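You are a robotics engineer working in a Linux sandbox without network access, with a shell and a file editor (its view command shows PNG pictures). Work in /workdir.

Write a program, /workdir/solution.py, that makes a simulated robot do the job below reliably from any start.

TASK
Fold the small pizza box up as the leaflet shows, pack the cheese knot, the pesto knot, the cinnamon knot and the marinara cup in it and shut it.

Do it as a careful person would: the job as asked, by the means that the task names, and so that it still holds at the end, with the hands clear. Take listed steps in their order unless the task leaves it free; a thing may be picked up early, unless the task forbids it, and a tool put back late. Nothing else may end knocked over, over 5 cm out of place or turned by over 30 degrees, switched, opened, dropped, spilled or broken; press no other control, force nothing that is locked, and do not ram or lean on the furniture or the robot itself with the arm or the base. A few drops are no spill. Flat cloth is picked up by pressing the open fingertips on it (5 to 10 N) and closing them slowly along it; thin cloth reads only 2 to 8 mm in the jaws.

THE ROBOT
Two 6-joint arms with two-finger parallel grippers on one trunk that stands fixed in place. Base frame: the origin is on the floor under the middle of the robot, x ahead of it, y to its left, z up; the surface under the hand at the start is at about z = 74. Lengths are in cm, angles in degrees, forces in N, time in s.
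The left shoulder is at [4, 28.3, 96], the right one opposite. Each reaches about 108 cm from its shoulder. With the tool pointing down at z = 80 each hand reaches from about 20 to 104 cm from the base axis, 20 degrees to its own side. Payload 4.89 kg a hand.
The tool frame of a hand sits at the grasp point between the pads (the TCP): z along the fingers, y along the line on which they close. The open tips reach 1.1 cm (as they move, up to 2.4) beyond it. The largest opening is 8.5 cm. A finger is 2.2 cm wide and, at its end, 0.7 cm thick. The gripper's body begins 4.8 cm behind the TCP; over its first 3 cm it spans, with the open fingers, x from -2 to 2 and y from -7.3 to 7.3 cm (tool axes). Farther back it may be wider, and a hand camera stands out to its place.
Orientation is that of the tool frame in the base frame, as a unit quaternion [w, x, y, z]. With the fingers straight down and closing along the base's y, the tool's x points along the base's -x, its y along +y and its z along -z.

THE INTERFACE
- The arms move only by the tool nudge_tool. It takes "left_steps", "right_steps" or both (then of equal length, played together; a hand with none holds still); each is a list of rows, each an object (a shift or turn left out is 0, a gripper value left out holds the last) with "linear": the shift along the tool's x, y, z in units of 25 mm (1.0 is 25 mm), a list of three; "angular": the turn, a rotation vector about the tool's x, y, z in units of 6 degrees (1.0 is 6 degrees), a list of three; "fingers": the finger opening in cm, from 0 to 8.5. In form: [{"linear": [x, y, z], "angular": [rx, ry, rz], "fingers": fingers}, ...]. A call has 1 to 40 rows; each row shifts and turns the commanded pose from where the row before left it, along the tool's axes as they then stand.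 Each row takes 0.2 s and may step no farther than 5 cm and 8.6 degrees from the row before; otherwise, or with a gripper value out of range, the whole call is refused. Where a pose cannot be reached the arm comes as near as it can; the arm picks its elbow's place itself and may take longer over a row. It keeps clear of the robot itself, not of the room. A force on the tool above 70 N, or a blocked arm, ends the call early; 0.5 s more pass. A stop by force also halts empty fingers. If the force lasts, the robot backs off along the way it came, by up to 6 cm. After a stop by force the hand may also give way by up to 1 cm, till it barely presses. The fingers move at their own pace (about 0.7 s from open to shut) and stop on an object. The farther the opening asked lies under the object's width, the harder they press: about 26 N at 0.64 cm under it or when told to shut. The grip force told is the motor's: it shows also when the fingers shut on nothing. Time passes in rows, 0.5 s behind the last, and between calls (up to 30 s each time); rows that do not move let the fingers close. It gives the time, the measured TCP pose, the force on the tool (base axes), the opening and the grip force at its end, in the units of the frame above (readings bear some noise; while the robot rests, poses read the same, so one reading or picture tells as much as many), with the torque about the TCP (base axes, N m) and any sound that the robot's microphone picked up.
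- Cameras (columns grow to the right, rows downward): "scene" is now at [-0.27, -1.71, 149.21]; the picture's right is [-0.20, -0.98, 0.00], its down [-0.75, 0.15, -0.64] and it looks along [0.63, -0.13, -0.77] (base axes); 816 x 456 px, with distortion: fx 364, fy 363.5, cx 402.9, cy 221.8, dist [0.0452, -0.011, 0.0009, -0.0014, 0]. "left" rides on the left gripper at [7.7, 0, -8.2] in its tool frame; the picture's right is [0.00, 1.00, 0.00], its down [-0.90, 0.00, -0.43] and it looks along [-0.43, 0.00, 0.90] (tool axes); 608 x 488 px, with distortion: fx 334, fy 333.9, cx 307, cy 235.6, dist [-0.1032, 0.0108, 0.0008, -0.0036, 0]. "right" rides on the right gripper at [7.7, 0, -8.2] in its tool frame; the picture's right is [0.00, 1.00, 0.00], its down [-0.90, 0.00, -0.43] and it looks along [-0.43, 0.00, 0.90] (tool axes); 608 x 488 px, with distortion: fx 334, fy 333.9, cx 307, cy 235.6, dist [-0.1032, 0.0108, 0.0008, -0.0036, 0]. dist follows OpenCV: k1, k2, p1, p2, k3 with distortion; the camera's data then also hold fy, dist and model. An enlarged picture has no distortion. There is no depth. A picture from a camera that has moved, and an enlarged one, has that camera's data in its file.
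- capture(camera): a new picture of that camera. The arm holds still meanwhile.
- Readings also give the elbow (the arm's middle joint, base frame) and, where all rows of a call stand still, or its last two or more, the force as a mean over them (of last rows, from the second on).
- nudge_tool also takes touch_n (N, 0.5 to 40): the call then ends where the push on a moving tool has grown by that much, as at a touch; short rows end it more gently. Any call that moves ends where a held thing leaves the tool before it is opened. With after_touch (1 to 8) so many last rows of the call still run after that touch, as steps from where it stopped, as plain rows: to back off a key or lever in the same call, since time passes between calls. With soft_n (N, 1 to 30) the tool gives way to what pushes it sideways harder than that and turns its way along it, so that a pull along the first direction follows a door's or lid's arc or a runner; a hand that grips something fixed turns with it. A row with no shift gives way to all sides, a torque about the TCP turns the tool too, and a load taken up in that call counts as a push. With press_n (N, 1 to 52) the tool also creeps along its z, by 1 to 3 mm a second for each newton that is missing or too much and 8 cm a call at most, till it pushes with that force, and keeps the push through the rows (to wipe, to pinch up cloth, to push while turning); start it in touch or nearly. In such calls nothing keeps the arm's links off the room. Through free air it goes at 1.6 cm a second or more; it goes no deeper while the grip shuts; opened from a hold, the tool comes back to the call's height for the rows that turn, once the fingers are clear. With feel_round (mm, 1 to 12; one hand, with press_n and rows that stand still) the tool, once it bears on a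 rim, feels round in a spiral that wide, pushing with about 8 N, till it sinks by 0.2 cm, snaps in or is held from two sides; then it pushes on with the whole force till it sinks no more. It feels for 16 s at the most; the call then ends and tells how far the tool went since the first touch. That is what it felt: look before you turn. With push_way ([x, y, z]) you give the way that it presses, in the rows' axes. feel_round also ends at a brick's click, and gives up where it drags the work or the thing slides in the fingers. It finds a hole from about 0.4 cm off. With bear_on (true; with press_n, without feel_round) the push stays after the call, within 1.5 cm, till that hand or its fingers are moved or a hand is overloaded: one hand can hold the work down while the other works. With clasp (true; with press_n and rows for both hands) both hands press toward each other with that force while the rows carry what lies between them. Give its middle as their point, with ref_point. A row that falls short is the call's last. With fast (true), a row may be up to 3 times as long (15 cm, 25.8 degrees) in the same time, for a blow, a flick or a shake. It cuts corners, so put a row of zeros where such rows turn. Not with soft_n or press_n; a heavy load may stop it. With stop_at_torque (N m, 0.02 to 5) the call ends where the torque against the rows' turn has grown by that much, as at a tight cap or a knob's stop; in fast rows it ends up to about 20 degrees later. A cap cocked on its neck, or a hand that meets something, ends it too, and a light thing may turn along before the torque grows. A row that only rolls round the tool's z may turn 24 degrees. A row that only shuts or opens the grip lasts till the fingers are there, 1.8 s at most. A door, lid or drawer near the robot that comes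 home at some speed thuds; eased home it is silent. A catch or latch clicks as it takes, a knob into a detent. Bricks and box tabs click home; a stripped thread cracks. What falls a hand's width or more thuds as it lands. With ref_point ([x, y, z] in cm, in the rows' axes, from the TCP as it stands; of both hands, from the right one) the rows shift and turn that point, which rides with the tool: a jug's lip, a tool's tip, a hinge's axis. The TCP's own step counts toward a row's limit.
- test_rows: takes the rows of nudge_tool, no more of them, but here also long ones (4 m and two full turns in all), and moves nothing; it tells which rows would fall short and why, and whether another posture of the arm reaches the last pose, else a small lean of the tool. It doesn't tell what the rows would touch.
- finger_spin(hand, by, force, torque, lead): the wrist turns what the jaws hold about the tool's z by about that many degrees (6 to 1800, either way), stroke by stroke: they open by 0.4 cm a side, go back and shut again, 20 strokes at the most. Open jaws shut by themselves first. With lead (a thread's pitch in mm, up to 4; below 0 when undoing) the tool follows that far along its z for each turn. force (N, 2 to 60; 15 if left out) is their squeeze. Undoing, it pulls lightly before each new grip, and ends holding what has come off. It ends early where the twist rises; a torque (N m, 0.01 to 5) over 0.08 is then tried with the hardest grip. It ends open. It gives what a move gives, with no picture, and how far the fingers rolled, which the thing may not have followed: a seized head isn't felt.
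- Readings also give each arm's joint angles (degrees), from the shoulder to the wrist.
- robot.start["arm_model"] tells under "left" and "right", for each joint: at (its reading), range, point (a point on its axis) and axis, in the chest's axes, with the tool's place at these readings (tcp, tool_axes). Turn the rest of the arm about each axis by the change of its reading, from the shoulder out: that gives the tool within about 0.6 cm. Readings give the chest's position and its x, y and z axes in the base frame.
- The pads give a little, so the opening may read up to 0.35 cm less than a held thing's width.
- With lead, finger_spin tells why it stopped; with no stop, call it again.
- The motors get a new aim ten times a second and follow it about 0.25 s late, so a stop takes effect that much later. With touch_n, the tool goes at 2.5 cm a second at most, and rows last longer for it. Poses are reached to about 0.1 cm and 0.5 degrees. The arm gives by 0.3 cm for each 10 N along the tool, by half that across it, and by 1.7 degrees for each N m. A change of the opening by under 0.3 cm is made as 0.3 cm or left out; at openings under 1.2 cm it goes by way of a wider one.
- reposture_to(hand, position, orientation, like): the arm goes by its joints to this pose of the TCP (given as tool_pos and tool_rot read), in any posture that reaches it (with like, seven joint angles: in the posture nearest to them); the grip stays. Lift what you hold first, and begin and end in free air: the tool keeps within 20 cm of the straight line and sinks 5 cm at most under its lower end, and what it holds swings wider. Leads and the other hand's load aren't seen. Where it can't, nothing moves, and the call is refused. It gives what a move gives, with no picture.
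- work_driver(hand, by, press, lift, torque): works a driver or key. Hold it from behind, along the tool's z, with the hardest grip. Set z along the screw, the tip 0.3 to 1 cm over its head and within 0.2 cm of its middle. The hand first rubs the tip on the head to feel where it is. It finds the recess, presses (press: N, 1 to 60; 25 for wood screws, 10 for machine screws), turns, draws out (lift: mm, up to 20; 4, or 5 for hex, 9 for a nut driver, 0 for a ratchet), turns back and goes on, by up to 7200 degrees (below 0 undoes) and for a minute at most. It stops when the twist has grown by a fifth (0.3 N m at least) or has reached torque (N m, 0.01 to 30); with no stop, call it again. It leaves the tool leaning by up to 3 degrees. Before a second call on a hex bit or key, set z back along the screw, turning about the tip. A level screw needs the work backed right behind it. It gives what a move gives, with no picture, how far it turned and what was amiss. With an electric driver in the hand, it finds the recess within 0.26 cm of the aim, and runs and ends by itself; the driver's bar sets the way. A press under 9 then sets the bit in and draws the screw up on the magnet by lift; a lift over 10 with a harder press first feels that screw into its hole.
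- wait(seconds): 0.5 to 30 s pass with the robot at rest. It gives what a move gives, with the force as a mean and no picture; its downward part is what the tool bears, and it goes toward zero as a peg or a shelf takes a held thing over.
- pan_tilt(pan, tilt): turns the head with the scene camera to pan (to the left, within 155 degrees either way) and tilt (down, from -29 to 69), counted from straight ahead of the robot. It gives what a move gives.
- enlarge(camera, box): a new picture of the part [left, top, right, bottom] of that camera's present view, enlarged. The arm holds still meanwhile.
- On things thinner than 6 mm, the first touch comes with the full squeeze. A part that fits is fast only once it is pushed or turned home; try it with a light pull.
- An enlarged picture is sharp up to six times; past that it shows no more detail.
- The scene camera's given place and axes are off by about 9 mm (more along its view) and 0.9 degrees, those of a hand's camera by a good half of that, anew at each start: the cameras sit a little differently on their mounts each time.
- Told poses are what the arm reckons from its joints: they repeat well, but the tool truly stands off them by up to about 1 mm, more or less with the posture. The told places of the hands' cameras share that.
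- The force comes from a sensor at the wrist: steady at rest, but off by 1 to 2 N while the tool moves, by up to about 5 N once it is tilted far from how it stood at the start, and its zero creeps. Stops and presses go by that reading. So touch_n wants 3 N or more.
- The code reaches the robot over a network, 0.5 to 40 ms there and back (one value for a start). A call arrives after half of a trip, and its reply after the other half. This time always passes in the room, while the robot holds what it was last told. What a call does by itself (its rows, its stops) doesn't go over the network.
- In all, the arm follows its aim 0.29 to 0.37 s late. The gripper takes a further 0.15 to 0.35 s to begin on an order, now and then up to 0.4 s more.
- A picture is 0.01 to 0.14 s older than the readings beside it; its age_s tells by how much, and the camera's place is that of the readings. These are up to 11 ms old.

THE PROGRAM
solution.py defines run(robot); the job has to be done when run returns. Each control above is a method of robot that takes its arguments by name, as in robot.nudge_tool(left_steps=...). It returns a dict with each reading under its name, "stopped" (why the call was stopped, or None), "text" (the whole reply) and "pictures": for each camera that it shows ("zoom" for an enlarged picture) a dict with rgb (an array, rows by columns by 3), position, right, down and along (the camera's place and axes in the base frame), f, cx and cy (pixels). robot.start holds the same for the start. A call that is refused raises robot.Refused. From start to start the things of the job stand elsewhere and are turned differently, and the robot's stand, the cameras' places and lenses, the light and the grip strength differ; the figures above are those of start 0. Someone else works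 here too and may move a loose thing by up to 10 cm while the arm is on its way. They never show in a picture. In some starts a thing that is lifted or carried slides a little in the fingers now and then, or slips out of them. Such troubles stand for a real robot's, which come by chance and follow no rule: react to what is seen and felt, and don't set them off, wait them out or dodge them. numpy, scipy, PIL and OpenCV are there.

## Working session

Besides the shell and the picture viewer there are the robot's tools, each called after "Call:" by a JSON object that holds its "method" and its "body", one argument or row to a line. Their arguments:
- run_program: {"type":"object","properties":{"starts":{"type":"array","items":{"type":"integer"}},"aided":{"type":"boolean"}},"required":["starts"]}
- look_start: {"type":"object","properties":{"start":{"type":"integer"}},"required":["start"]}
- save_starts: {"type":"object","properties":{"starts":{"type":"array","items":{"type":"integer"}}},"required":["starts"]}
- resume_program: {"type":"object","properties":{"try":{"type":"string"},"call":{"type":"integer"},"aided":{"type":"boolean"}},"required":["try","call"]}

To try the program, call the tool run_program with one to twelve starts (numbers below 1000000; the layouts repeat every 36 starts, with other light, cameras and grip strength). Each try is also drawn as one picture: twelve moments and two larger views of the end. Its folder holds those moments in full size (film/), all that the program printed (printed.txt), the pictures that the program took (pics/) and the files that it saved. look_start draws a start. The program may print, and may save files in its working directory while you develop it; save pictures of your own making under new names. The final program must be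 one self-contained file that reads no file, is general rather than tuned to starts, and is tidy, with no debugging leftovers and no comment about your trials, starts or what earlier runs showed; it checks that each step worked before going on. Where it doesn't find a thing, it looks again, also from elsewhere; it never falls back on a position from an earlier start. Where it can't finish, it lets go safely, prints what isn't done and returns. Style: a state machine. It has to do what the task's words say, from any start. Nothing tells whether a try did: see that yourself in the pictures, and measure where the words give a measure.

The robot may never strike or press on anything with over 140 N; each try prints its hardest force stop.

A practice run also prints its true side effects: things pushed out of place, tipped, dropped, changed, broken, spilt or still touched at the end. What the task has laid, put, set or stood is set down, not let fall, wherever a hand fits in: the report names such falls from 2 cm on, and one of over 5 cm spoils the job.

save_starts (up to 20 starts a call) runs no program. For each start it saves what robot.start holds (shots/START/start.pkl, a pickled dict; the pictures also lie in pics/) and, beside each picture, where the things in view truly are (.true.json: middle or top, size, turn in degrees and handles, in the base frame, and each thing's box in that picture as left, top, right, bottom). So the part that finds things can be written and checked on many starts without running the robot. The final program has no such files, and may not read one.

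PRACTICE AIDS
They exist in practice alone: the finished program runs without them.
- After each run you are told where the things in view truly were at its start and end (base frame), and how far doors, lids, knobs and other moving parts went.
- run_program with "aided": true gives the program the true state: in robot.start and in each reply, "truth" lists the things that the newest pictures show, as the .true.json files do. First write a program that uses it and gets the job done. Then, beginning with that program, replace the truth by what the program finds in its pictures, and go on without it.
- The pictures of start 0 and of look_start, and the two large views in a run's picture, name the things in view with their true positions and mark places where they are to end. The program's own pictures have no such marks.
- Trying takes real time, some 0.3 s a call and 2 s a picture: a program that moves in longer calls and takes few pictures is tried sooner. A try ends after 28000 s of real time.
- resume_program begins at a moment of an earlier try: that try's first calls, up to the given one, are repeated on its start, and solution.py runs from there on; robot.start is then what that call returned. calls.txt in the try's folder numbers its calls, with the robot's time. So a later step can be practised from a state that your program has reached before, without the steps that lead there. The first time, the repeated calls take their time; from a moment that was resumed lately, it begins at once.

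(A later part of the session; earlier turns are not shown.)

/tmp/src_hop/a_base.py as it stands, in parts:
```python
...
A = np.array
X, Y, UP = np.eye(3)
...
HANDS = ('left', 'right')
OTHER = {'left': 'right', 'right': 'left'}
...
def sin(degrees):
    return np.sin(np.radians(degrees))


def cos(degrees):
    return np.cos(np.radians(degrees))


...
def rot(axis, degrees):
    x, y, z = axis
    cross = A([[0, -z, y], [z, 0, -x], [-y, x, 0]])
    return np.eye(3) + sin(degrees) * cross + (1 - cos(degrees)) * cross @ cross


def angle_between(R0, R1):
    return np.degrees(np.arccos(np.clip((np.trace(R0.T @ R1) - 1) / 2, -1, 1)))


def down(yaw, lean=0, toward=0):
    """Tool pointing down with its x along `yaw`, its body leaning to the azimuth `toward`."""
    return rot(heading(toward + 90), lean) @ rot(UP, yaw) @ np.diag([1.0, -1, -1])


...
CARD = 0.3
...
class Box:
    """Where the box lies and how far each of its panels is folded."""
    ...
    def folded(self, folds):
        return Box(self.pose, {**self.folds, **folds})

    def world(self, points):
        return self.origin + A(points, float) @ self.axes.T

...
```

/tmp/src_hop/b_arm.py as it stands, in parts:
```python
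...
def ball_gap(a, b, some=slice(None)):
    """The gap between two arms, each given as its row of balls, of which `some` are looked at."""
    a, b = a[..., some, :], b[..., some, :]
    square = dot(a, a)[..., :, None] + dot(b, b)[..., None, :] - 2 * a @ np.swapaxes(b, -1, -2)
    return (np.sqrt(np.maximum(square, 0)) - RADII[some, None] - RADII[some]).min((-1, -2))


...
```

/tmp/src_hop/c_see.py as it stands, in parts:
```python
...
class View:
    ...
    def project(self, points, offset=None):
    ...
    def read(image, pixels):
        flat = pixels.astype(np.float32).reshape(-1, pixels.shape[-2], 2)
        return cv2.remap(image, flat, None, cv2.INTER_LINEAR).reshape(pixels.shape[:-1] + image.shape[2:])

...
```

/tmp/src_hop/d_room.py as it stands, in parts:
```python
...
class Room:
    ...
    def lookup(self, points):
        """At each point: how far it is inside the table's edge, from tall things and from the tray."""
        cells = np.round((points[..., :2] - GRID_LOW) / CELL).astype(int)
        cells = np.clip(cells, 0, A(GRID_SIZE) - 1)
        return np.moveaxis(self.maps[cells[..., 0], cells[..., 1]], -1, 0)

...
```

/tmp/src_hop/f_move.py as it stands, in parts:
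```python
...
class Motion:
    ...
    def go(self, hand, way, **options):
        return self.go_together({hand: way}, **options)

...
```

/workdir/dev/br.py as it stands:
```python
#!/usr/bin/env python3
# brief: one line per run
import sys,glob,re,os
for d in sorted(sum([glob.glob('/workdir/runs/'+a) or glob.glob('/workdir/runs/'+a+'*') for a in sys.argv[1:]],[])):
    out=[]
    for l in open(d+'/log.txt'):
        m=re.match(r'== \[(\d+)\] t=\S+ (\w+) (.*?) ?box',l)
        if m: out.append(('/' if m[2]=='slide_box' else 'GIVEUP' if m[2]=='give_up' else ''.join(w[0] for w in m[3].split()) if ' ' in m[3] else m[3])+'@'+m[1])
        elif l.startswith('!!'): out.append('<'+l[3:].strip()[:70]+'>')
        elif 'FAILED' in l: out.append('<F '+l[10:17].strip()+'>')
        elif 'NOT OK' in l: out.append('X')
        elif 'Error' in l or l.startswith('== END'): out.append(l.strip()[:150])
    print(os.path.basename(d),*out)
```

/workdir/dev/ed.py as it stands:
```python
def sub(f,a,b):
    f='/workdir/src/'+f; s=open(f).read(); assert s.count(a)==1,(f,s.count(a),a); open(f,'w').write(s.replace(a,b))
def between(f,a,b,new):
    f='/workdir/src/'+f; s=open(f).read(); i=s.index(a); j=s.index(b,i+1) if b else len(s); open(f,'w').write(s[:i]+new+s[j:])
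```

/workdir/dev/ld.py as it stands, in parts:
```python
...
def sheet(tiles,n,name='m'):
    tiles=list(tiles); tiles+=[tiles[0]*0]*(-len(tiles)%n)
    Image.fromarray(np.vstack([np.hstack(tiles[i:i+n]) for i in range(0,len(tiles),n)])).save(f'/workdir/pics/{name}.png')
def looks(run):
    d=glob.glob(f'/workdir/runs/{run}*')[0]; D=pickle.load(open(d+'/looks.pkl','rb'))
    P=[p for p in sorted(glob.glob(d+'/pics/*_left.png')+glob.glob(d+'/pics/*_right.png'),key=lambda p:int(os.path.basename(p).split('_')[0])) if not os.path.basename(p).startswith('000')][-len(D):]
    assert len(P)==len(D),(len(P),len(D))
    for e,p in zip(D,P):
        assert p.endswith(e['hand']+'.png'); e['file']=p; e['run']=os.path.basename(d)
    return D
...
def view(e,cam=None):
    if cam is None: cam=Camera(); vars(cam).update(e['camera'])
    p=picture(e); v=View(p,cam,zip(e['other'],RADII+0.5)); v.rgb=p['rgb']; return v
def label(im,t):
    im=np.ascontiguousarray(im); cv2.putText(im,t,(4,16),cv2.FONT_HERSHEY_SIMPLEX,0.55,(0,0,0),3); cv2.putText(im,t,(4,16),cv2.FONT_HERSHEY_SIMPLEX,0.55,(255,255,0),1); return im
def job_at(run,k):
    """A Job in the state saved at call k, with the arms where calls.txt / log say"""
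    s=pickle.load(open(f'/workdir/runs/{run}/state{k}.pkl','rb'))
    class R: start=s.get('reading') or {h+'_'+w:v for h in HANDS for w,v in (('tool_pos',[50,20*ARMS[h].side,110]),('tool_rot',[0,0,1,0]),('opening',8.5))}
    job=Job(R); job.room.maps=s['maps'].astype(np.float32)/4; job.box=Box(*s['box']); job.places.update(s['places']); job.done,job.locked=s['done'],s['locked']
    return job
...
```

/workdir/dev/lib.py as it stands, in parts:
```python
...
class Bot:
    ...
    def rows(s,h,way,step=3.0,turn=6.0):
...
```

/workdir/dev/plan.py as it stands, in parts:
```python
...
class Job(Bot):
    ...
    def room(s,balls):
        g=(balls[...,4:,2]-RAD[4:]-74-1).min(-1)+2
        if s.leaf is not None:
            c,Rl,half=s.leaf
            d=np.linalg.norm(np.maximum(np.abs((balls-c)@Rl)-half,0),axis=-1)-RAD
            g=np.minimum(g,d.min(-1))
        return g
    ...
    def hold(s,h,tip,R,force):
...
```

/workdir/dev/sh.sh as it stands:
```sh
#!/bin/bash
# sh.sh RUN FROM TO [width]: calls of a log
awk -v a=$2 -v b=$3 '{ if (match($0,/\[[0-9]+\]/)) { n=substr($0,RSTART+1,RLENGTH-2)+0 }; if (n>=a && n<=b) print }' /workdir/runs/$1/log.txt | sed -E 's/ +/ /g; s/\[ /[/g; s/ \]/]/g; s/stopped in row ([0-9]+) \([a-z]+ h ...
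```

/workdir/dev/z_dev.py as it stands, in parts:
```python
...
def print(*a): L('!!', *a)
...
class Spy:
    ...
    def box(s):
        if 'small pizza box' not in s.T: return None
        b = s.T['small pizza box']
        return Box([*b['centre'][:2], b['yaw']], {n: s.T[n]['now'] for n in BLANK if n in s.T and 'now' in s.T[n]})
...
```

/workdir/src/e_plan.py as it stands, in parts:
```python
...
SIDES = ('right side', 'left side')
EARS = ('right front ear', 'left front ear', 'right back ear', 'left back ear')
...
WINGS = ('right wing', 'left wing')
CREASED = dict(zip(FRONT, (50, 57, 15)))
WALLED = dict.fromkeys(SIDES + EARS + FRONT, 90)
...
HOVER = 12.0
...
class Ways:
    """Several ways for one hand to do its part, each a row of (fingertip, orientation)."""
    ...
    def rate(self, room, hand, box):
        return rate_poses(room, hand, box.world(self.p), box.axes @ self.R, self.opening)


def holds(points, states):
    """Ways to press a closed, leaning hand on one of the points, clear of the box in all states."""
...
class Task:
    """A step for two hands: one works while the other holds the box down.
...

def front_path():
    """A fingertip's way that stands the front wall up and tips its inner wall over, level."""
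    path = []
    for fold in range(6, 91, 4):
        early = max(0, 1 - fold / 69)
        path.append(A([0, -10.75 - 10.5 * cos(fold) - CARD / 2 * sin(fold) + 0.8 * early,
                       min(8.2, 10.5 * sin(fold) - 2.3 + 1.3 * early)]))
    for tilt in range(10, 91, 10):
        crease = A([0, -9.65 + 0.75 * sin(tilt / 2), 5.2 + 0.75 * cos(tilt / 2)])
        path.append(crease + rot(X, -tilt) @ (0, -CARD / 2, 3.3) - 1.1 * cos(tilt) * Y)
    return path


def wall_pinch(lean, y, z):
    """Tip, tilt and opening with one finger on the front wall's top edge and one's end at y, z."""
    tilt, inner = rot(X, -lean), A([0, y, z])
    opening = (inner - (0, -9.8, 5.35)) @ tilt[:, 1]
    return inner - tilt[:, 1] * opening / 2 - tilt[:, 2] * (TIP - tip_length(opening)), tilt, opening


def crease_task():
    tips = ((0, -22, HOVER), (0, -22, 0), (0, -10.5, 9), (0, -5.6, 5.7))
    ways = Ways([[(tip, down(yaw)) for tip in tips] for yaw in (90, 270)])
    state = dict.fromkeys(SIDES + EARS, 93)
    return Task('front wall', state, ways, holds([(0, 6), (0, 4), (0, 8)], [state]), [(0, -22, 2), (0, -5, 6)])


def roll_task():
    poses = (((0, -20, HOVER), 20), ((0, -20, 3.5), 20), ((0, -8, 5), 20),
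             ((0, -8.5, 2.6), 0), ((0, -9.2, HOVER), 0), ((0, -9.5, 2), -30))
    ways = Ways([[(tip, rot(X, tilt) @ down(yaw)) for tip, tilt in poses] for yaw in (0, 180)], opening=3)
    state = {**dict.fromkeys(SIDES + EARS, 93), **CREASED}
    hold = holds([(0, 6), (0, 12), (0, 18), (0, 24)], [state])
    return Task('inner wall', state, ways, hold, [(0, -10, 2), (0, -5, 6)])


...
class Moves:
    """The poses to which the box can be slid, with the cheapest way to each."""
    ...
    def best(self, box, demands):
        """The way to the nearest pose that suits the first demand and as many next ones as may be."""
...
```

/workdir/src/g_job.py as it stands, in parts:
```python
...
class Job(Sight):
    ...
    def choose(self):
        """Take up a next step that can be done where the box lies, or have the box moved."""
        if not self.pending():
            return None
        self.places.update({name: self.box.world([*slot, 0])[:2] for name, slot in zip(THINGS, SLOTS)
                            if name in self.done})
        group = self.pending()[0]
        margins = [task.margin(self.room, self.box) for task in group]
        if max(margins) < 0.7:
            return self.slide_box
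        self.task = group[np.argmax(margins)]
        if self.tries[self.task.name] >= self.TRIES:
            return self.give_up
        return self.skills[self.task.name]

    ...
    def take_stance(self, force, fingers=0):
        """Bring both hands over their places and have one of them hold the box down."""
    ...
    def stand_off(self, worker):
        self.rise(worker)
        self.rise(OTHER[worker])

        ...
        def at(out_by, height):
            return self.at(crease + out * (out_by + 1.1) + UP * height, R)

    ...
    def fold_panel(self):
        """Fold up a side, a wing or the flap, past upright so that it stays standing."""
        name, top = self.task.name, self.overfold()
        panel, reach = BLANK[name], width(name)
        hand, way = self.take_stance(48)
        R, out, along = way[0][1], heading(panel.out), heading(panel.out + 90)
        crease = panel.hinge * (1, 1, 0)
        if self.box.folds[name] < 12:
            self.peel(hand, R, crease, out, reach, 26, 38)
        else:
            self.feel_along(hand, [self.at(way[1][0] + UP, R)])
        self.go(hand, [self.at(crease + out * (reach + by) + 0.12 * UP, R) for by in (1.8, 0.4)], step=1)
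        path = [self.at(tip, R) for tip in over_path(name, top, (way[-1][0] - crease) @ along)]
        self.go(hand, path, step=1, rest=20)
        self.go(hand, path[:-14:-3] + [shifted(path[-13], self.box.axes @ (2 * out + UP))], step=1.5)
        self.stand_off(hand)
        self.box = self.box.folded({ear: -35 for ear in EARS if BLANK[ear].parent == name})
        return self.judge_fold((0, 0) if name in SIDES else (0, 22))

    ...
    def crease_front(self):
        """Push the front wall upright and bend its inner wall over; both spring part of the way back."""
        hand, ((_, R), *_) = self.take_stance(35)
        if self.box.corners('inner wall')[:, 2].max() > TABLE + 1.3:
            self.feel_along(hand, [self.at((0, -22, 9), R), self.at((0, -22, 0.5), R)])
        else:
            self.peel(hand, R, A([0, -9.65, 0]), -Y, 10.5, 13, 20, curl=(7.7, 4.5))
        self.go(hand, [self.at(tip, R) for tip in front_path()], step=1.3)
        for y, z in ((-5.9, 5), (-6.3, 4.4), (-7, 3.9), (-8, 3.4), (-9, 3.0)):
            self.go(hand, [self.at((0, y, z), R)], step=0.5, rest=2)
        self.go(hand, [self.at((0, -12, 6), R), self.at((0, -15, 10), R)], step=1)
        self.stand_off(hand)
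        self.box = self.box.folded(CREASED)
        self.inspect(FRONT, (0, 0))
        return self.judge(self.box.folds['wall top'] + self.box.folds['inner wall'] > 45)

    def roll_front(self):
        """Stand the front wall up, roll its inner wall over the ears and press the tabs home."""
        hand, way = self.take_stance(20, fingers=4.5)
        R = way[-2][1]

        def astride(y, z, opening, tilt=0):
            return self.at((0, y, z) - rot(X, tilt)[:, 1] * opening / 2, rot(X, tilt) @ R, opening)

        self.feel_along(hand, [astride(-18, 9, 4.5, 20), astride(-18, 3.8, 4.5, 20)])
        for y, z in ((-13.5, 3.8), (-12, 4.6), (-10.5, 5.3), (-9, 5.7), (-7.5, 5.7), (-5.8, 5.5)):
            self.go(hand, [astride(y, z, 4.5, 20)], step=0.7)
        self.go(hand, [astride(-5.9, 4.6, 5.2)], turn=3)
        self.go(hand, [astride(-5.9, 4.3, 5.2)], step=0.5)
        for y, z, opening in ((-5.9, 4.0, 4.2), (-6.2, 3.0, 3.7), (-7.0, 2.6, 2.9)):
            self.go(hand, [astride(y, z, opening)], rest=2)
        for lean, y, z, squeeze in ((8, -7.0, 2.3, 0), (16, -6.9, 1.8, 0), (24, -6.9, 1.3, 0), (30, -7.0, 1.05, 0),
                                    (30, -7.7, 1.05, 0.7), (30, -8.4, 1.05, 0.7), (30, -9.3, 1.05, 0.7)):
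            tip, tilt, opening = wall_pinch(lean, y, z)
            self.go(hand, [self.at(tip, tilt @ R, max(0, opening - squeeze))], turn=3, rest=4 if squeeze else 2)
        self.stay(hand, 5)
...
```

```bash
cd /workdir; dev/br.py 045; dev/sh.sh 045_start29 14 90 150 'RS|LS|RBE|LBE|RFE|LFE' | sed -E 's/\| \[[^]]*\]/|/'
```

```text
045_start29 fw@0 /@28 iw@37 rw@84 == END t=584.5 calls 85 cpu 3 [ 79.2 -31.1  22. ] WT=88 RS=90 RBE=91 LS=91 LFE=90 LBE=95
 [14] r n13 tip [-0.08 -20.58 3.2] F [-1.4 -9.01 1.3] | FW=7 WT=11 IW=10
 [15] r n11 tip [-0.03 -18.55 4.47] F [-0.5 -3.65 1.6] | FW=2 WT=44 IW=15
 [16] r n6 tip [0.02 -21.98 0.18] F [-0.2 0.76 0.3] | WT=19 IW=3
 [17] r n32 tip [0.05 -5.77 5.99] F [0.5 -1.39 3.] | FW=90 WT=72 IW=13
 [18] r n4 tip [0.02 -5.77 5.14] F [-1.0 0.93 5.] | FW=90 WT=88 IW=12
 [19] r n4 tip [0.02 -6.03 4.73] F [-3.2 4.76 6.9] | FW=88 WT=97 IW=16
 [20] r n4 tip [0.04 -6.44 3.98] F [-1.0 10. 3.9] | FW=88 WT=97 IW=42
 [21] r n5 tip [0.1 -7.08 3.62] F [-2.1 20.2 8.1] | FW=89 WT=97 IW=62
 [22] r n5 tip [0.2 -7.47 3.79] F [-3.8 35.1 21.2] | FW=89 WT=97 IW=62
 [23] r n10 tip [-0.04 -14.97 9.94] F [-0.5 0.6 -0.1] | FW=50 WT=56 IW=33
 [24] r n3 tip [-0.04 -14.94 12.44] F [-0.2 0.2 -0.3] | FW=50 WT=56 IW=33
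 [25] l n4 tip [0.03 8.12 1.09] F [0.4 -0.68 3.8] | FW=50 WT=56 IW=33
 [26] l n7 tip [0.09 18.04 11.95] F [0.2 0.58 0.6] | FW=50 WT=56 IW=33
 [27] r n10 tip [3.64 2.09 25.66] F [0.4 1.09 -0.4] op 8.51 gf 0.0 | IW=33
 [28] l n3 tip [0.1 18.04 17.97] F [-0.2 0.76 0.4] | IW=33
 ~ [29] inspect err [-0.19 0.03 -0.36] FW 49/50 WT 72/56 IW 16/33
 ~ judge front wall ok
== [28] slide_box box [79.24 -22.2 41.64]
 [30] r n17 tip [9.08 0.08 13.07] F [-0.4 0.4 0.1] op 2.96 gf 0.1 | FW=50 WT=56 IW=33
 ~ [31] locate err [0.05 0.09 -0.44] 
 [32] r n4 tip [9.13 0. 2.99] F [-0.3 0.41 0.] op 2.96 gf 0.1 | FW=50 WT=56 IW=33
 [33] r n4 tip [9.13 0. 2.99] F [-0.3 0.41 0.1] op 0.27 gf 26.7 | FW=50 WT=56 IW=33
 [34] r n12 tip [2.42 -9.89 3.01] F [0.1 1.49 1.5] op 0.27 gf 26.8 | FW=50 WT=56 IW=33
 [35] r n4 tip [9.17 0.02 3.01] F [-0.3 0.56 -0.4] op 3.0 gf 0.0 | FW=50 WT=56 IW=33
 [36] r n5 tip [9.14 0.04 11.98] F [-0.5 0.54 -0.3] op 3.0 gf 0.1 | FW=50 WT=56 IW=33
 [37] r n13 tip [-4.17 7.01 25.51] F [-0.5 -0.09 0.2] op 8.51 gf 0.1 | IW=33
 ~ [38] inspect err [-0.2 -0.14 -0.3] 
== [37] roll_front inner wall box [79.17 -31.51 21.7]
 [39] l n27 tip [-0.04 16.11 12.07] F [1.2 1.32 0.5] | IW=33
 [40] r n9 tip [0. -19.93 11.91] F [-0.2 -0.11 0.] op 4.52 gf 0.0 | FW=50 WT=56 IW=33
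 ~ [42] locate err [-0.03 -0.26 -0.56] 
 [43] l n4 tip [0.05 11.95 1.8] F [0.7 1.19 0.9] | FW=50 WT=56 IW=33
 [44] l n8 tip [0.03 11.91 0.75] F [0.9 1.25 1.4] TOUCH7 | FW=50 WT=56 IW=33
 [45] l n7 tip [0.02 11.94 0.7] F [-0.4 -1.43 20.2] | FW=50 WT=56 IW=33
 ~ [46] locate err [0.04 -0.19 -0.6] 
 [47] r n4 tip [-0.06 -20.09 3.11] F [-0.5 -0.4 0.2] op 4.52 gf 0.0 | FW=50 WT=56 IW=33
 [48] r n7 tip [-0.05 -15.66 3.02] F [-0.2 -0.65 0.2] op 4.52 gf 0.0 | FW=50 WT=56 IW=33
 [49] r n3 tip [-0.04 -14.18 3.88] F [0.2 -2.36 1.1] op 4.52 gf 0.1 | FW=66 WT=56 IW=33
 [50] r n3 tip [-0.04 -12.68 4.61] F [-0.8 -2.36 0.] op 4.52 gf 0.0 | FW=80 WT=56 IW=33
 [51] r n3 tip [-0.01 -11.16 4.97] F [-0.3 -1.79 1.1] op 4.52 gf 0.0 | FW=79 WT=58 IW=33
 [52] r n3 tip [-0.02 -9.69 4.95] F [0.1 -1.47 1.4] op 4.52 gf 0.1 | FW=77 WT=64 IW=34
 [53] r n3 tip [-0.04 -8.08 4.7] F [-0.9 -2.51 0.4] op 4.56 gf 1.5 | FW=80 WT=64 IW=36
 [54] r n7 tip [0.01 -8.53 4.63] F [-0.0 0.04 1.4] op 5.28 gf 0.2 | FW=72 WT=74 IW=41
 [55] r n1 tip [0.01 -8.52 4.49] F [-0.5 -0. 4.6] op 5.32 gf 1.6 | FW=73 WT=71 IW=46
 [56] r n3 tip [-0.04 -8.05 3.95] F [-0.2 -0.74 1.5] op 4.26 gf 0.6 | FW=84 WT=73 IW=47
 [57] r n3 tip [-0.01 -8.07 2.98] F [-0.4 0.05 2.1] op 3.76 gf 0.3 stopped in row 3 (right hand): the held thing left the tool; the commanded pose is 
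 [58] r n1 tip [-0.02 -8.05 3.] F [0.6 -0.16 0.1] op 3.8 gf 0.6 | FW=86 WT=84 IW=48
 [59] r n3 tip [0.02 -8.43 2.65] F [-0.4 1.8 2.4] op 2.89 gf 0.6 | FW=88 WT=88 IW=57
 [60] r n5 tip [0.01 -8.59 2.49] F [-1.4 2.29 1.5] op 3.23 gf 1.1 | FW=88 WT=93 IW=56
 [61] r n5 tip [0.07 -8.72 2.31] F [-0.9 2.52 1.9] op 3.84 gf 0.4 | FW=88 WT=96 IW=53
 [62] r n5 tip [-0.01 -8.93 2.08] F [0.2 2.7 2.] op 4.37 gf 0.5 | FW=89 WT=97 IW=57
 [63] r n4 tip [0.03 -9.02 2.04] F [-1.8 3.42 0.8] op 4.67 gf 0.9 | FW=89 WT=97 IW=58
 [64] r n5 tip [0.03 -9.42 2.13] F [1.3 -0.73 1.7] op 3.34 gf 9.4 | FW=90 WT=74 IW=95
 [65] r n5 tip [0.04 -9.9 1.83] F [-0.7 1.05 0.1] op 2.93 gf 6.0 stopped in row 5 (right hand): the held thing left the tool; the commanded pose is no
 [66] r n1 tip [0.03 -9.84 1.91] F [0.7 1.73 -0.2] op 2.85 gf 6.6 | FW=90 WT=69 IW=109
 [67] r n5 tip [0.02 -9.93 1.86] F [0.8 12.65 5.1] op 2.7 gf 30.3 | FW=90 WT=69 IW=111
 [68] r n4 tip [0.05 -9.88 1.92] F [-0.5 1.17 -0.6] op 5.02 gf 0.0 right hand out of reach, approached as far as the arm can: row 1 (row 1: the arm ca
 [69] r n5 tip [-0.09 -9.51 6.24] F [-0.5 0.31 0.] op 5.02 gf 0.0 | FW=90 WT=76 IW=103
 [70] r n4 tip [-0.06 -9.59 12.23] F [-0.4 0.18 -0.2] op 5.02 gf 0.1 | FW=90 WT=77 IW=102
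 [71] r n4 tip [-0.02 -9.57 12.2] F [-0.5 -0. -0.3] | FW=90 WT=77 IW=102
 ~ [72] locate err [-0.18 -0.16 -0.36] 
 [73] r n2 tip [0.06 -9.12 6.47] F [-0.4 -0.04 -0.1] | FW=90 WT=77 IW=102
 [74] r n7 tip [0.03 -9.14 5.43] F [-6.44 3.84 26.6] heard: click, click | FW=89 WT=89 IW=90
 [75] r n1 tip [0.08 -9.25 6.46] F [-0.7 0.39 -0.2] | FW=89 WT=89 IW=90
 [76] r n4 tip [0.05 -9.23 6.51] F [-0.3 0.46 -0.4] op 3.0 gf 0.0 | FW=89 WT=89 IW=90
 [77] r n2 tip [0.04 -9.3 3.01] F [-0.3 0.15 0.4] op 3.0 gf 0.1 | FW=89 WT=89 IW=90
 [78] r n5 tip [0.01 -9.23 2.95] F [0.5 0.9 0.3] op 0.95 gf 31.6 | FW=90 WT=89 IW=91
 [79] r n4 tip [-0.01 -9.22 3.] F [-0.3 0.24 0.2] op 3.04 gf 0.1 | FW=90 WT=88 IW=91
 [80] r n5 tip [-0.01 -9.25 11.95] F [-0.3 0.3 -0.2] op 3.04 gf 0.0 | FW=90 WT=88 IW=91
 [81] l n3 tip [0.11 11.96 0.92] F [0.7 0.78 0.1] | FW=90 WT=88 IW=91
 [82] l n6 tip [0.22 16.19 12.46] F [0.7 1. 0.3] | FW=90 WT=88 IW=91
 [83] r n5 tip [-4.13 0.09 25.73] F [-0.8 -0.08 0.] op 8.47 gf 0.1 | WT=88
 [84] l n3 tip [0.22 16.15 18.43] F [0.9 1.47 0.8] | WT=88
 ~ [85] inspect err [-0.21 -0.25 -0.32] 
 ~ judge inner wall ok
== [84] fold_panel right wing box [79.1 -31.41 21.68]
== END calls 85 cpu 3 [79.2 -31.1 22.] WT=88
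```

```bash
cd /workdir && grep -h "out of reach" runs/045_start29/log.txt | cut -c1-420; grep "roll_front" runs/044_start30/log.txt; cat > /tmp/d.py <<'E'
exec(open('/workdir/dev/ld.py').read())
def explain(J,t,box,top=8,turning=True):
    M=Moves(J.room,box,turning); nodes=np.flatnonzero(np.isfinite(M.costs)); rows=[]; room=J.room
    for n in nodes:
        b=box.at(M.poses[n])
        rl=min((room.lookup(b.world(t.support*(1,1,0)))[0]-t.support[:,2]).min(), room.lookup(b.world(t.outline))[1:].min()+.5)
        if rl<-1: continue
        for h in HANDS:
            w,W=t.work.rate(room,h,b)
            if w.max()<=0: continue
            ho,H=t.hold.rate(room,OTHER[h],b); ho=np.minimum(ho,room.lookup(b.world(t.hold.tips[:,0]))[0]-3)
            if ho.max()<=0: continue
            u=np.flatnonzero(ho>0); best=[]
            for i in np.flatnonzero(w>0):
                g=ball_gap(W[i][None],H[u][:,:1])-1; gh=ball_gap(W[i][None,[0,-1]],H[u][:,1:2]).min(1)-1
                m=np.minimum(np.minimum(g.min(1),ho[u]),gh); j=m.argmax()
                best.append((min(m[j],w[i],rl),'%s %s way%d room %.1f work %.1f hold %.1f hover %.1f gaps %s lean %.0f'%(M.poses[n].round(0),h,i,rl,w[i],ho[u][j],gh[j],g[j].round(0),np.degrees(np.arccos(-t.hold.R[u[j],0,2,2])))))
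            rows.append(max(best))
    rows.sort(key=lambda r:-r[0]); print(t.name,len(nodes),sum(r[0]>.7 for r in rows),sum(r[0]>1.5 for r in rows))
    for r in rows[:top]: print('  %.1f'%r[0],r[1])
if __name__=='__main__':
    J=job_at('044_start30',184); explain(J,crease_task(),J.box); explain(J,J.groups[0][0],Box(J.box.pose,{'left side':90}))
E
cp /tmp/d.py dev/explain.py; python3 /tmp/d.py
```

```text
  [68] t=558.4 r n4 tip [ 0.05 -9.88  1.92] F [-0.51  1.17 -0.6 ] op 5.02 gf 0.0 right hand out of reach, approached as far as the arm can: row 1 (row 1: the arm can't take that pose from this posture; short by 0.0 cm and 3.0 degre | [ 79.3 -31.2  22. ] FW=90 WT=76 IW=103 RS=90 RFE=90 RBE=91 LFE=90 LBE=95
== [193] t=451.5 roll_front front box [  34.54  -67.08 -368.68]
front wall 1171 2 0
  1.0 [ 34. -67.  -9.] right way1 room 1.0 work 5.8 hold 1.6 hover 6.2 gaps [7. 7. 8. 8.] lean 54
  0.9 [ 34. -70.   1.] right way1 room 3.5 work 3.5 hold 0.9 hover 1.1 gaps [2. 2. 3. 3.] lean 54
  0.5 [  55.  -37. -219.] left way1 room 1.2 work 0.5 hold 5.7 hover 15.9 gaps [23. 21. 11.  6.] lean 42
  0.5 [  58.  -34. -209.] left way1 room 0.5 work 2.1 hold 5.7 hover 15.9 gaps [23. 21. 11.  6.] lean 42
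  0.4 [ 31. -70.  -9.] right way1 room 1.5 work 4.5 hold 0.4 hover 2.9 gaps [4. 4. 5. 5.] lean 54
  0.4 [  55.  -37. -219.] right way1 room 1.2 work 4.4 hold 0.6 hover 0.4 gaps [10.  2.  5.  1.] lean 42
  -0.0 [  52.  -40. -219.] right way1 room 1.8 work 4.7 hold 1.6 hover -0.0 gaps [9. 2. 4. 1.] lean 42
  -0.1 [  43.  -67. -339.] right way1 room 3.2 work 2.2 hold 0.3 hover -0.1 gaps [3. 3. 3. 4.] lean 42
right side 856 16 4
  2.9 [  43.  -58. -159.] right way5 room 3.2 work 4.0 hold 2.9 hover 5.6 gaps [6. 6. 6. 6.] lean 42
  2.0 [  46.  -55. -169.] right way5 room 2.2 work 2.0 hold 4.6 hover 10.1 gaps [9. 6. 6. 5.] lean 42
  1.9 [  49.  -55. -189.] right way5 room 2.5 work 1.9 hold 2.0 hover 7.7 gaps [8. 3. 5. 3.] lean 42
  1.8 [  49.  -49. -209.] right way4 room 2.5 work 1.8 hold 5.1 hover 7.7 gaps [9. 5. 6. 3.] lean 42
  1.5 [  40.  -58. -149.] right way5 room 1.5 work 4.7 hold 1.8 hover 4.4 gaps [5. 5. 3. 2.] lean 30
  1.5 [  46.  -58. -169.] right way5 room 1.5 work 3.8 hold 1.9 hover 9.4 gaps [9. 6. 6. 5.] lean 42
  1.5 [  49.  -52. -209.] right way4 room 1.5 work 1.9 hold 2.5 hover 7.7 gaps [9. 5. 6. 3.] lean 42
  1.5 [  49.  -52. -179.] right way5 room 1.5 work 1.7 hold 4.5 hover 12.7 gaps [9. 6. 6. 5.] lean 42
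```

```bash
cd /workdir && cat > /tmp/e.py <<'E'
exec(open('/workdir/dev/ed.py').read())
between('e_plan.py',"def front_path():","def wall_pinch",'''def front_path(R, lean):
    """A fingertip's way that stands the front wall up and bends its inner wall over.

    On the way the hand comes to lean away from the box by `lean`.
    """
    path = []
    for fold in range(6, 91, 4):
        early = max(0, 1 - fold / 69)
        path.append(A([0, -10.75 - 10.5 * cos(fold) - CARD / 2 * sin(fold) + 0.8 * early,
                       min(8.2, 10.5 * sin(fold) - 2.3 + 1.3 * early)]))
    for tilt in range(10, 91, 10):
        crease = A([0, -9.65 + 0.75 * sin(tilt / 2), 5.2 + 0.75 * cos(tilt / 2)])
        path.append(crease + rot(X, -tilt) @ (0, -CARD / 2, 3.3) - 1.1 * cos(tilt) * Y)
    path += list(np.linspace((0, -5.9, 5.2), (0, -6.9, 3.9), 6))
    leans = np.interp(range(len(path)), [8, 22], [0, lean])
    return [(tip + UP * 1.1 * sin(each), rot(X, each) @ R) for tip, each in zip(path, leans)]


''')
between('e_plan.py',"def crease_task():","def roll_task",'''def crease_task():
    ways = [[((0, -22, HOVER), R), ((0, -22, 0), R), *front_path(R, lean)[12::8]]
            for lean in (0, 18) for R in (down(90), down(270))]
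    state = dict.fromkeys(SIDES + EARS, 93)
    hold = holds([(0, 6), (0, 4), (0, 8)], [state])
    return Task('front wall', state, Ways(ways, [0, 0, 1, 1]), hold, [(0, -22, 2), (0, -5, 6)])


''')
sub('g_job.py',"        hand, ((_, R), *_) = self.take_stance(35)\n","        hand, ((_, R), *_, (_, last)) = self.take_stance(35)\n")
between('g_job.py',"        self.go(hand, [self.at(tip, R) for tip in front_path()], step=1.3)","        self.stand_off(hand)\n        self.box = self.box.folded(CREASED)",'''        path = [self.at(*pose) for pose in front_path(R, angle_between(R, last))]
        self.go(hand, path, step=1.3, rest=8)
        self.go(hand, [self.at(tip, last) for tip in ((0, -7, 6), (0, -12, 7), (0, -16, 10))], step=1.2)
''')
sub('e_plan.py',"(50, 57, 15)","(50, 56, 22)")
sub('g_job.py',"""        for y, z in ((-13.5, 3.8), (-12, 4.6), (-10.5, 5.3), (-9, 5.7), (-7.5, 5.7), (-5.8, 5.5)):
            self.go(hand, [astride(y, z, 4.5, 20)], step=0.7)
""","""        self.go(hand, [astride(y, z, 4.5, 20) for y, z in ((-13.5, 3.8), (-10.5, 5.3), (-9, 5.7), (-5.8, 5.5))],
                step=0.6)
""")
sub('g_job.py',"if max(margins) < 0.7:","if max(margins) < 0.4:")
E
python3 /tmp/e.py; sed -i 's/; explain(J,J.groups.*//' dev/explain.py; python3 dev/explain.py; cat > /tmp/v.py <<'E'
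exec(open('/workdir/dev/ld.py').read())
tiles=[]
for run in ('044_start0','044_start13','044_start30'):
    D=[e for e in looks(run) if e['tag'] and e['tag'][0]=='inspect' and e['task'] in EARS and e['tag'][1]]
    for e in (D[0],D[-1]):
        v=view(e); b=Box(*e['truth']); c=v.project(b.world([[0,0,0]]))[0].astype(int)
        im=cv2.getRectSubPix(v.rgb,(320,320),(float(c[0]),float(c[1]))); tiles.append(label(cv2.resize(im,None,fx=1.6,fy=1.6,interpolation=cv2.INTER_CUBIC),run[4:]+' '+e['task']))
sheet(tiles,3)
E
python3 /tmp/v.py
```

```text
front wall 1171 35 16
  3.1 [  40.  -55. -169.] left way3 room 5.5 work 3.1 hold 6.8 hover 3.4 gaps [5. 5. 4. 4. 3. 3.] lean 20
  2.9 [  37.  -55. -179.] left way3 room 6.0 work 2.9 hold 6.8 hover 3.4 gaps [5. 6. 5. 5. 3. 3.] lean 20
  2.2 [  37.  -55. -189.] left way3 room 6.0 work 2.2 hold 6.4 hover 5.6 gaps [8. 8. 7. 7. 5. 5.] lean 30
  2.2 [  40.  -55. -179.] left way3 room 6.0 work 2.2 hold 6.8 hover 4.8 gaps [8. 8. 7. 7. 5. 5.] lean 20
  2.2 [  43.  -55. -169.] left way3 room 5.5 work 2.2 hold 5.4 hover 5.2 gaps [7. 7. 7. 6. 5. 6.] lean 30
  2.0 [  37.  -52. -169.] left way3 room 2.0 work 3.3 hold 6.8 hover 2.5 gaps [3. 4. 4. 3. 2. 2.] lean 20
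  2.0 [  34.  -52. -179.] left way3 room 3.2 work 2.9 hold 6.4 hover 2.1 gaps [4. 5. 4. 4. 2. 2.] lean 30
  1.8 [  46.  -52. -189.] left way3 room 2.0 work 1.8 hold 6.8 hover 12.3 gaps [17. 16. 14. 13.  8.  7.] lean 20
```

View /workdir/pics/m.png

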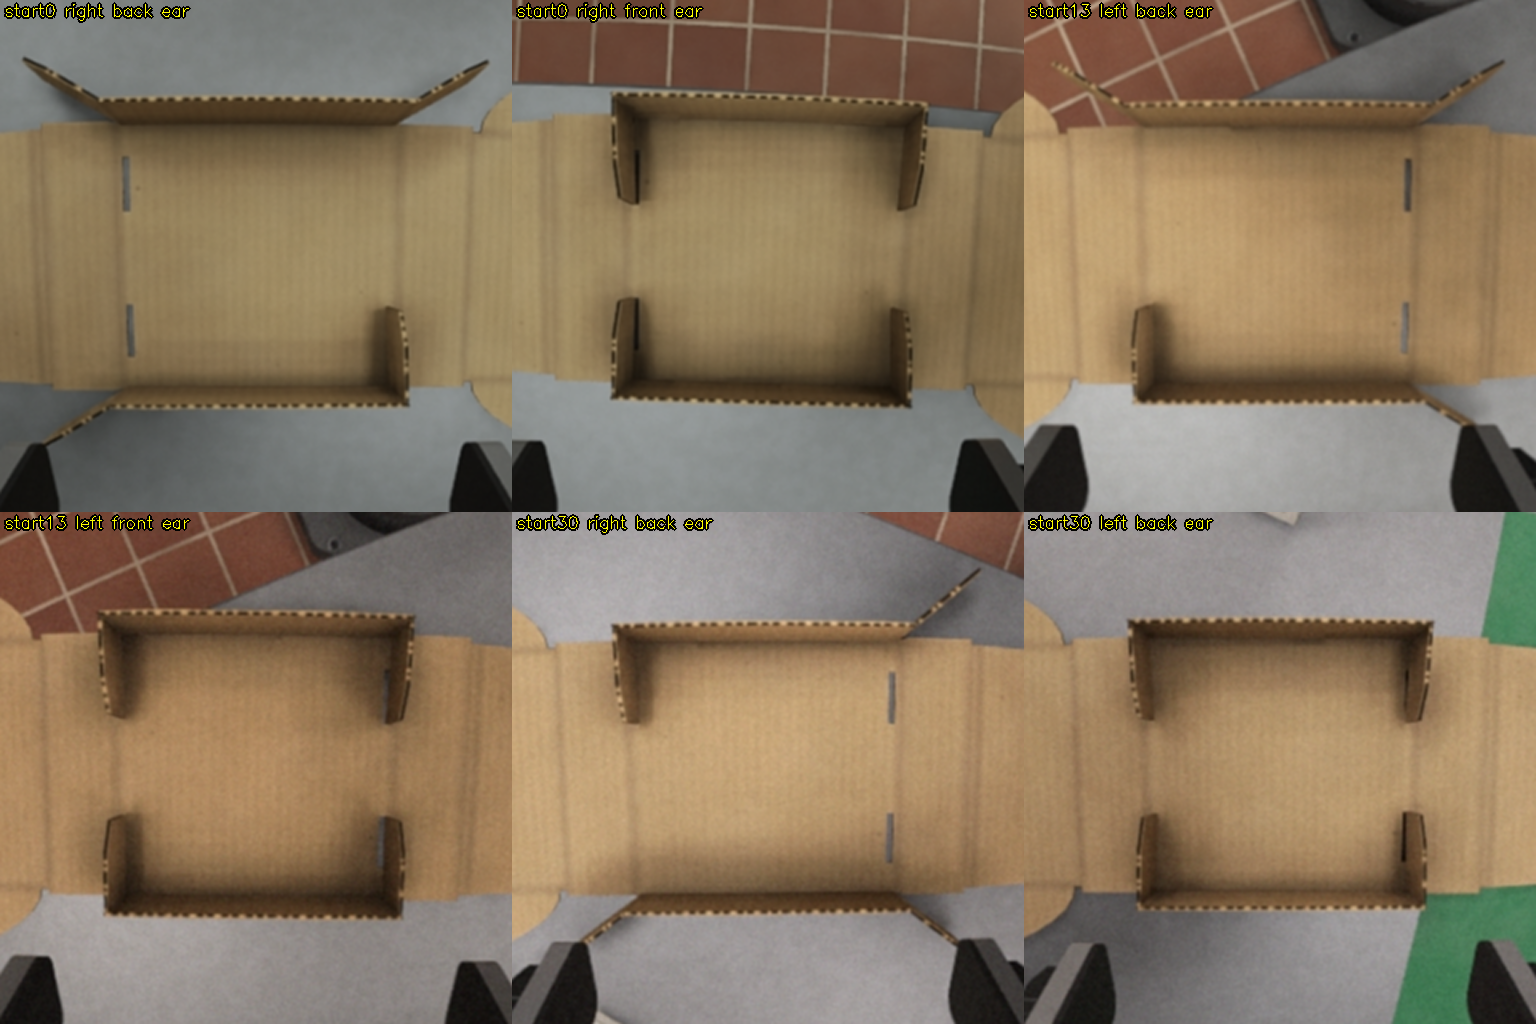

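```bash
cd /workdir && wc -l src/*.py dev/*.py && cat src/a_base.py
```

```text
   182 src/a_base.py
    89 src/b_arm.py
   220 src/c_see.py
   170 src/d_room.py
   429 src/e_plan.py
   301 src/f_move.py
   469 src/g_job.py
    13 dev/br.py
    28 dev/e1.py
    38 dev/e10.py
    45 dev/e11.py
    24 dev/e2.py
    23 dev/e3.py
    13 dev/e4.py
    32 dev/e5.py
    22 dev/e6.py
     7 dev/e7.py
     8 dev/e8.py
     4 dev/e9.py
     4 dev/ed.py
    22 dev/explain.py
    54 dev/kin.py
    45 dev/ld.py
    66 dev/lib.py
    12 dev/m1.py
    21 dev/m2.py
     9 dev/mk.py
    58 dev/mock.py
   301 dev/plan.py
    20 dev/rect.py
    24 dev/t1.py
    16 dev/t2.py
    19 dev/t3.py
    17 dev/t4.py
    11 dev/t5.py
     7 dev/t6.py
     8 dev/t7.py
    10 dev/t8.py
     7 dev/tk.py
    17 dev/tv.py
    26 dev/vis.py
    34 dev/x1.py
    94 dev/z_dev.py
  3019 total
"""Fold a small pizza box, pack three knots and a sauce cup into it and shut it.

Lengths are in cm, angles in degrees, forces in N. The box frame has its origin on the table
under the middle of the box's base, x towards its right side, y towards its lid and z up.
"""
import heapq
import re
from collections import Counter, namedtuple
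from contextlib import suppress
from functools import lru_cache, partial
from itertools import groupby, product

import cv2
import numpy as np
from scipy import ndimage, sparse
from scipy.optimize import linear_sum_assignment
from scipy.sparse.csgraph import dijkstra
from scipy.spatial.transform import Rotation

A = np.array
X, Y, UP = np.eye(3)
TABLE = 74.0
HANDS = ('left', 'right')
OTHER = {'left': 'right', 'right': 'left'}


class Trouble(Exception):
    """A step did not work out as it should."""


class Blocked(Trouble):
    """There is no free way for the arms; nothing has moved."""


# ---------------------------------------------------------------------------------- geometry

def sin(degrees):
    return np.sin(np.radians(degrees))


def cos(degrees):
    return np.cos(np.radians(degrees))


def dot(a, b):
    return (a * b).sum(-1)


def norm(v):
    return np.linalg.norm(v, axis=-1)


def unit(v):
    return v / (norm(v)[..., None] + 1e-12)


def wrap(degrees):
    return (degrees + 180) % 360 - 180


def heading(degrees):
    return A([cos(degrees), sin(degrees), 0.0])


def azimuth(v):
    return np.degrees(np.arctan2(v[1], v[0]))


def rot(axis, degrees):
    x, y, z = axis
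    cross = A([[0, -z, y], [z, 0, -x], [-y, x, 0]])
    return np.eye(3) + sin(degrees) * cross + (1 - cos(degrees)) * cross @ cross


def angle_between(R0, R1):
    return np.degrees(np.arccos(np.clip((np.trace(R0.T @ R1) - 1) / 2, -1, 1)))


def down(yaw, lean=0, toward=0):
    """Tool pointing down with its x along `yaw`, its body leaning to the azimuth `toward`."""
    return rot(heading(toward + 90), lean) @ rot(UP, yaw) @ np.diag([1.0, -1, -1])


# --------------------------------------------------------------------------------- the blank

CARD = 0.3
Panel = namedtuple('Panel', 'parent hinge out outline')


def cut_blank():
    """The panels as they lie flat: parent, a point on the crease, outward azimuth, outline."""
    def band(y0, half0, y1, half1):
        return [(-half0, y0), (half0, y0), (half1, y1), (-half1, y1)]

    panels = {
        'base': (None, (0, 0), 0, band(-9.65, 9.15, 9.65, 9.15)),
        'front wall': ('base', (0, -9.65), -90, band(-9.65, 9.15, -14.7, 9.15)),
        'wall top': ('front wall', (0, -14.7), -90, band(-14.7, 8.8, -15.45, 8.8)),
        'inner wall': ('wall top', (0, -15.45), -90, band(-15.45, 8.8, -20.15, 8.6)),
        'back wall': ('base', (0, 9.65), 90, band(9.65, 9.0, 14.75, 9.0)),
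        'lid': ('back wall', (0, 14.75), 90, band(14.75, 8.65, 33.1, 8.65)),
        'flap': ('lid', (0, 33.1), 90, band(33.1, 8.2, 37.35, 7.05)),
    }
    side = A([(9.15, -9.35), (14.25, -9.35), (14.25, 9.35), (9.15, 9.35)])
    ear = A([(9.35, 9.35), (14.05, 9.35), (14.05, 13.15), (13.1, 15.18), (9.35, 15.18)])
    wing = A([(8.65, 15.3), (10.3, 16.2), (12, 18.2), (13, 20.2), (13, 30.85), (8.65, 32.4)])
    for hand, sx in (('right', 1), ('left', -1)):
        panels[f'{hand} side'] = ('base', (9.15 * sx, 0), 90 - 90 * sx, side * (sx, 1))
        panels[f'{hand} wing'] = ('lid', (8.65 * sx, 25.5), 90 - 90 * sx, wing * (sx, 1))
        for end, sy in (('front', -1), ('back', 1)):
            panels[f'{hand} {end} ear'] = (f'{hand} side', (11.7 * sx, 9.35 * sy), 90 * sy,
                                           ear * (sx, sy))
    blank = {}
    for name, (parent, hinge, out, outline) in panels.items():
        outline = A(outline, float)
        if cv2.contourArea(outline.astype(np.float32), oriented=True) < 0:
            outline = outline[::-1]
        blank[name] = Panel(parent, A([*hinge, CARD / 2]), out,
                            np.c_[outline, np.full(len(outline), CARD / 2)])
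    return blank


BLANK = cut_blank()


class Box:
    """Where the box lies and how far each of its panels is folded."""

    def __init__(self, pose=(0, 0, 0), folds=()):
        self.pose = A(pose, float)
        self.folds = {**dict.fromkeys(BLANK, 0.0), **dict(folds)}
        self.origin = A([pose[0], pose[1], TABLE])
        self.axes = rot(UP, pose[2])
        self.frames = {}
        for name, panel in BLANK.items():
            R, t = self.frames[panel.parent] if panel.parent else (self.axes, self.origin)
            bend = rot(heading(panel.out - 90), self.folds[name])
            self.frames[name] = R @ bend, t + R @ (panel.hinge - bend @ panel.hinge)

    def at(self, pose):
        return Box(pose, self.folds)

    def folded(self, folds):
        return Box(self.pose, {**self.folds, **folds})

    def world(self, points):
        return self.origin + A(points, float) @ self.axes.T

    def local(self, points):
        return (points - self.origin) @ self.axes

    def corners(self, name):
        R, t = self.frames[name]
        return BLANK[name].outline @ R.T + t

    def distance(self, points):
        """From points to the nearest panel that stands off the table."""
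        nearest = np.full(points.shape[:-1], 99.0)
        for name, (R, t) in self.frames.items():
            if self.corners(name)[:, 2].max() > TABLE + 1:
                outline, flat = BLANK[name].outline, (points - t) @ R
                gap = norm(flat - np.clip(flat, outline.min(0), outline.max(0))) - CARD / 2
                nearest = np.minimum(nearest, gap)
        return nearest

    def outline(self):
        """Points along the edges of all panels, in the box frame."""
        rings = [self.corners(name) for name in BLANK]
        return self.local(np.concatenate([ring + (np.roll(ring, 1, 0) - ring) * k / 4
                                          for ring in rings for k in range(4)]))

    def pierced(self, eye, points):
        """For each panel, at what share of the way from the eye to each point the ray meets it."""
        shares = []
        for name, (R, t) in self.frames.items():
            outline = BLANK[name].outline
            start, ray = (eye - t) @ R, (points - eye) @ R
            share = (CARD / 2 - start[2]) / np.where(abs(ray[:, 2]) < 1e-6, 1e-6, ray[:, 2])
            outward = np.cross(np.roll(outline, -1, 0) - outline, UP)
            inside = ((start + ray * share[:, None]) @ outward.T < dot(outline, outward)).all(1)
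            shares.append(np.where(inside & (share > 0), share, np.inf))
        return A(shares)
```

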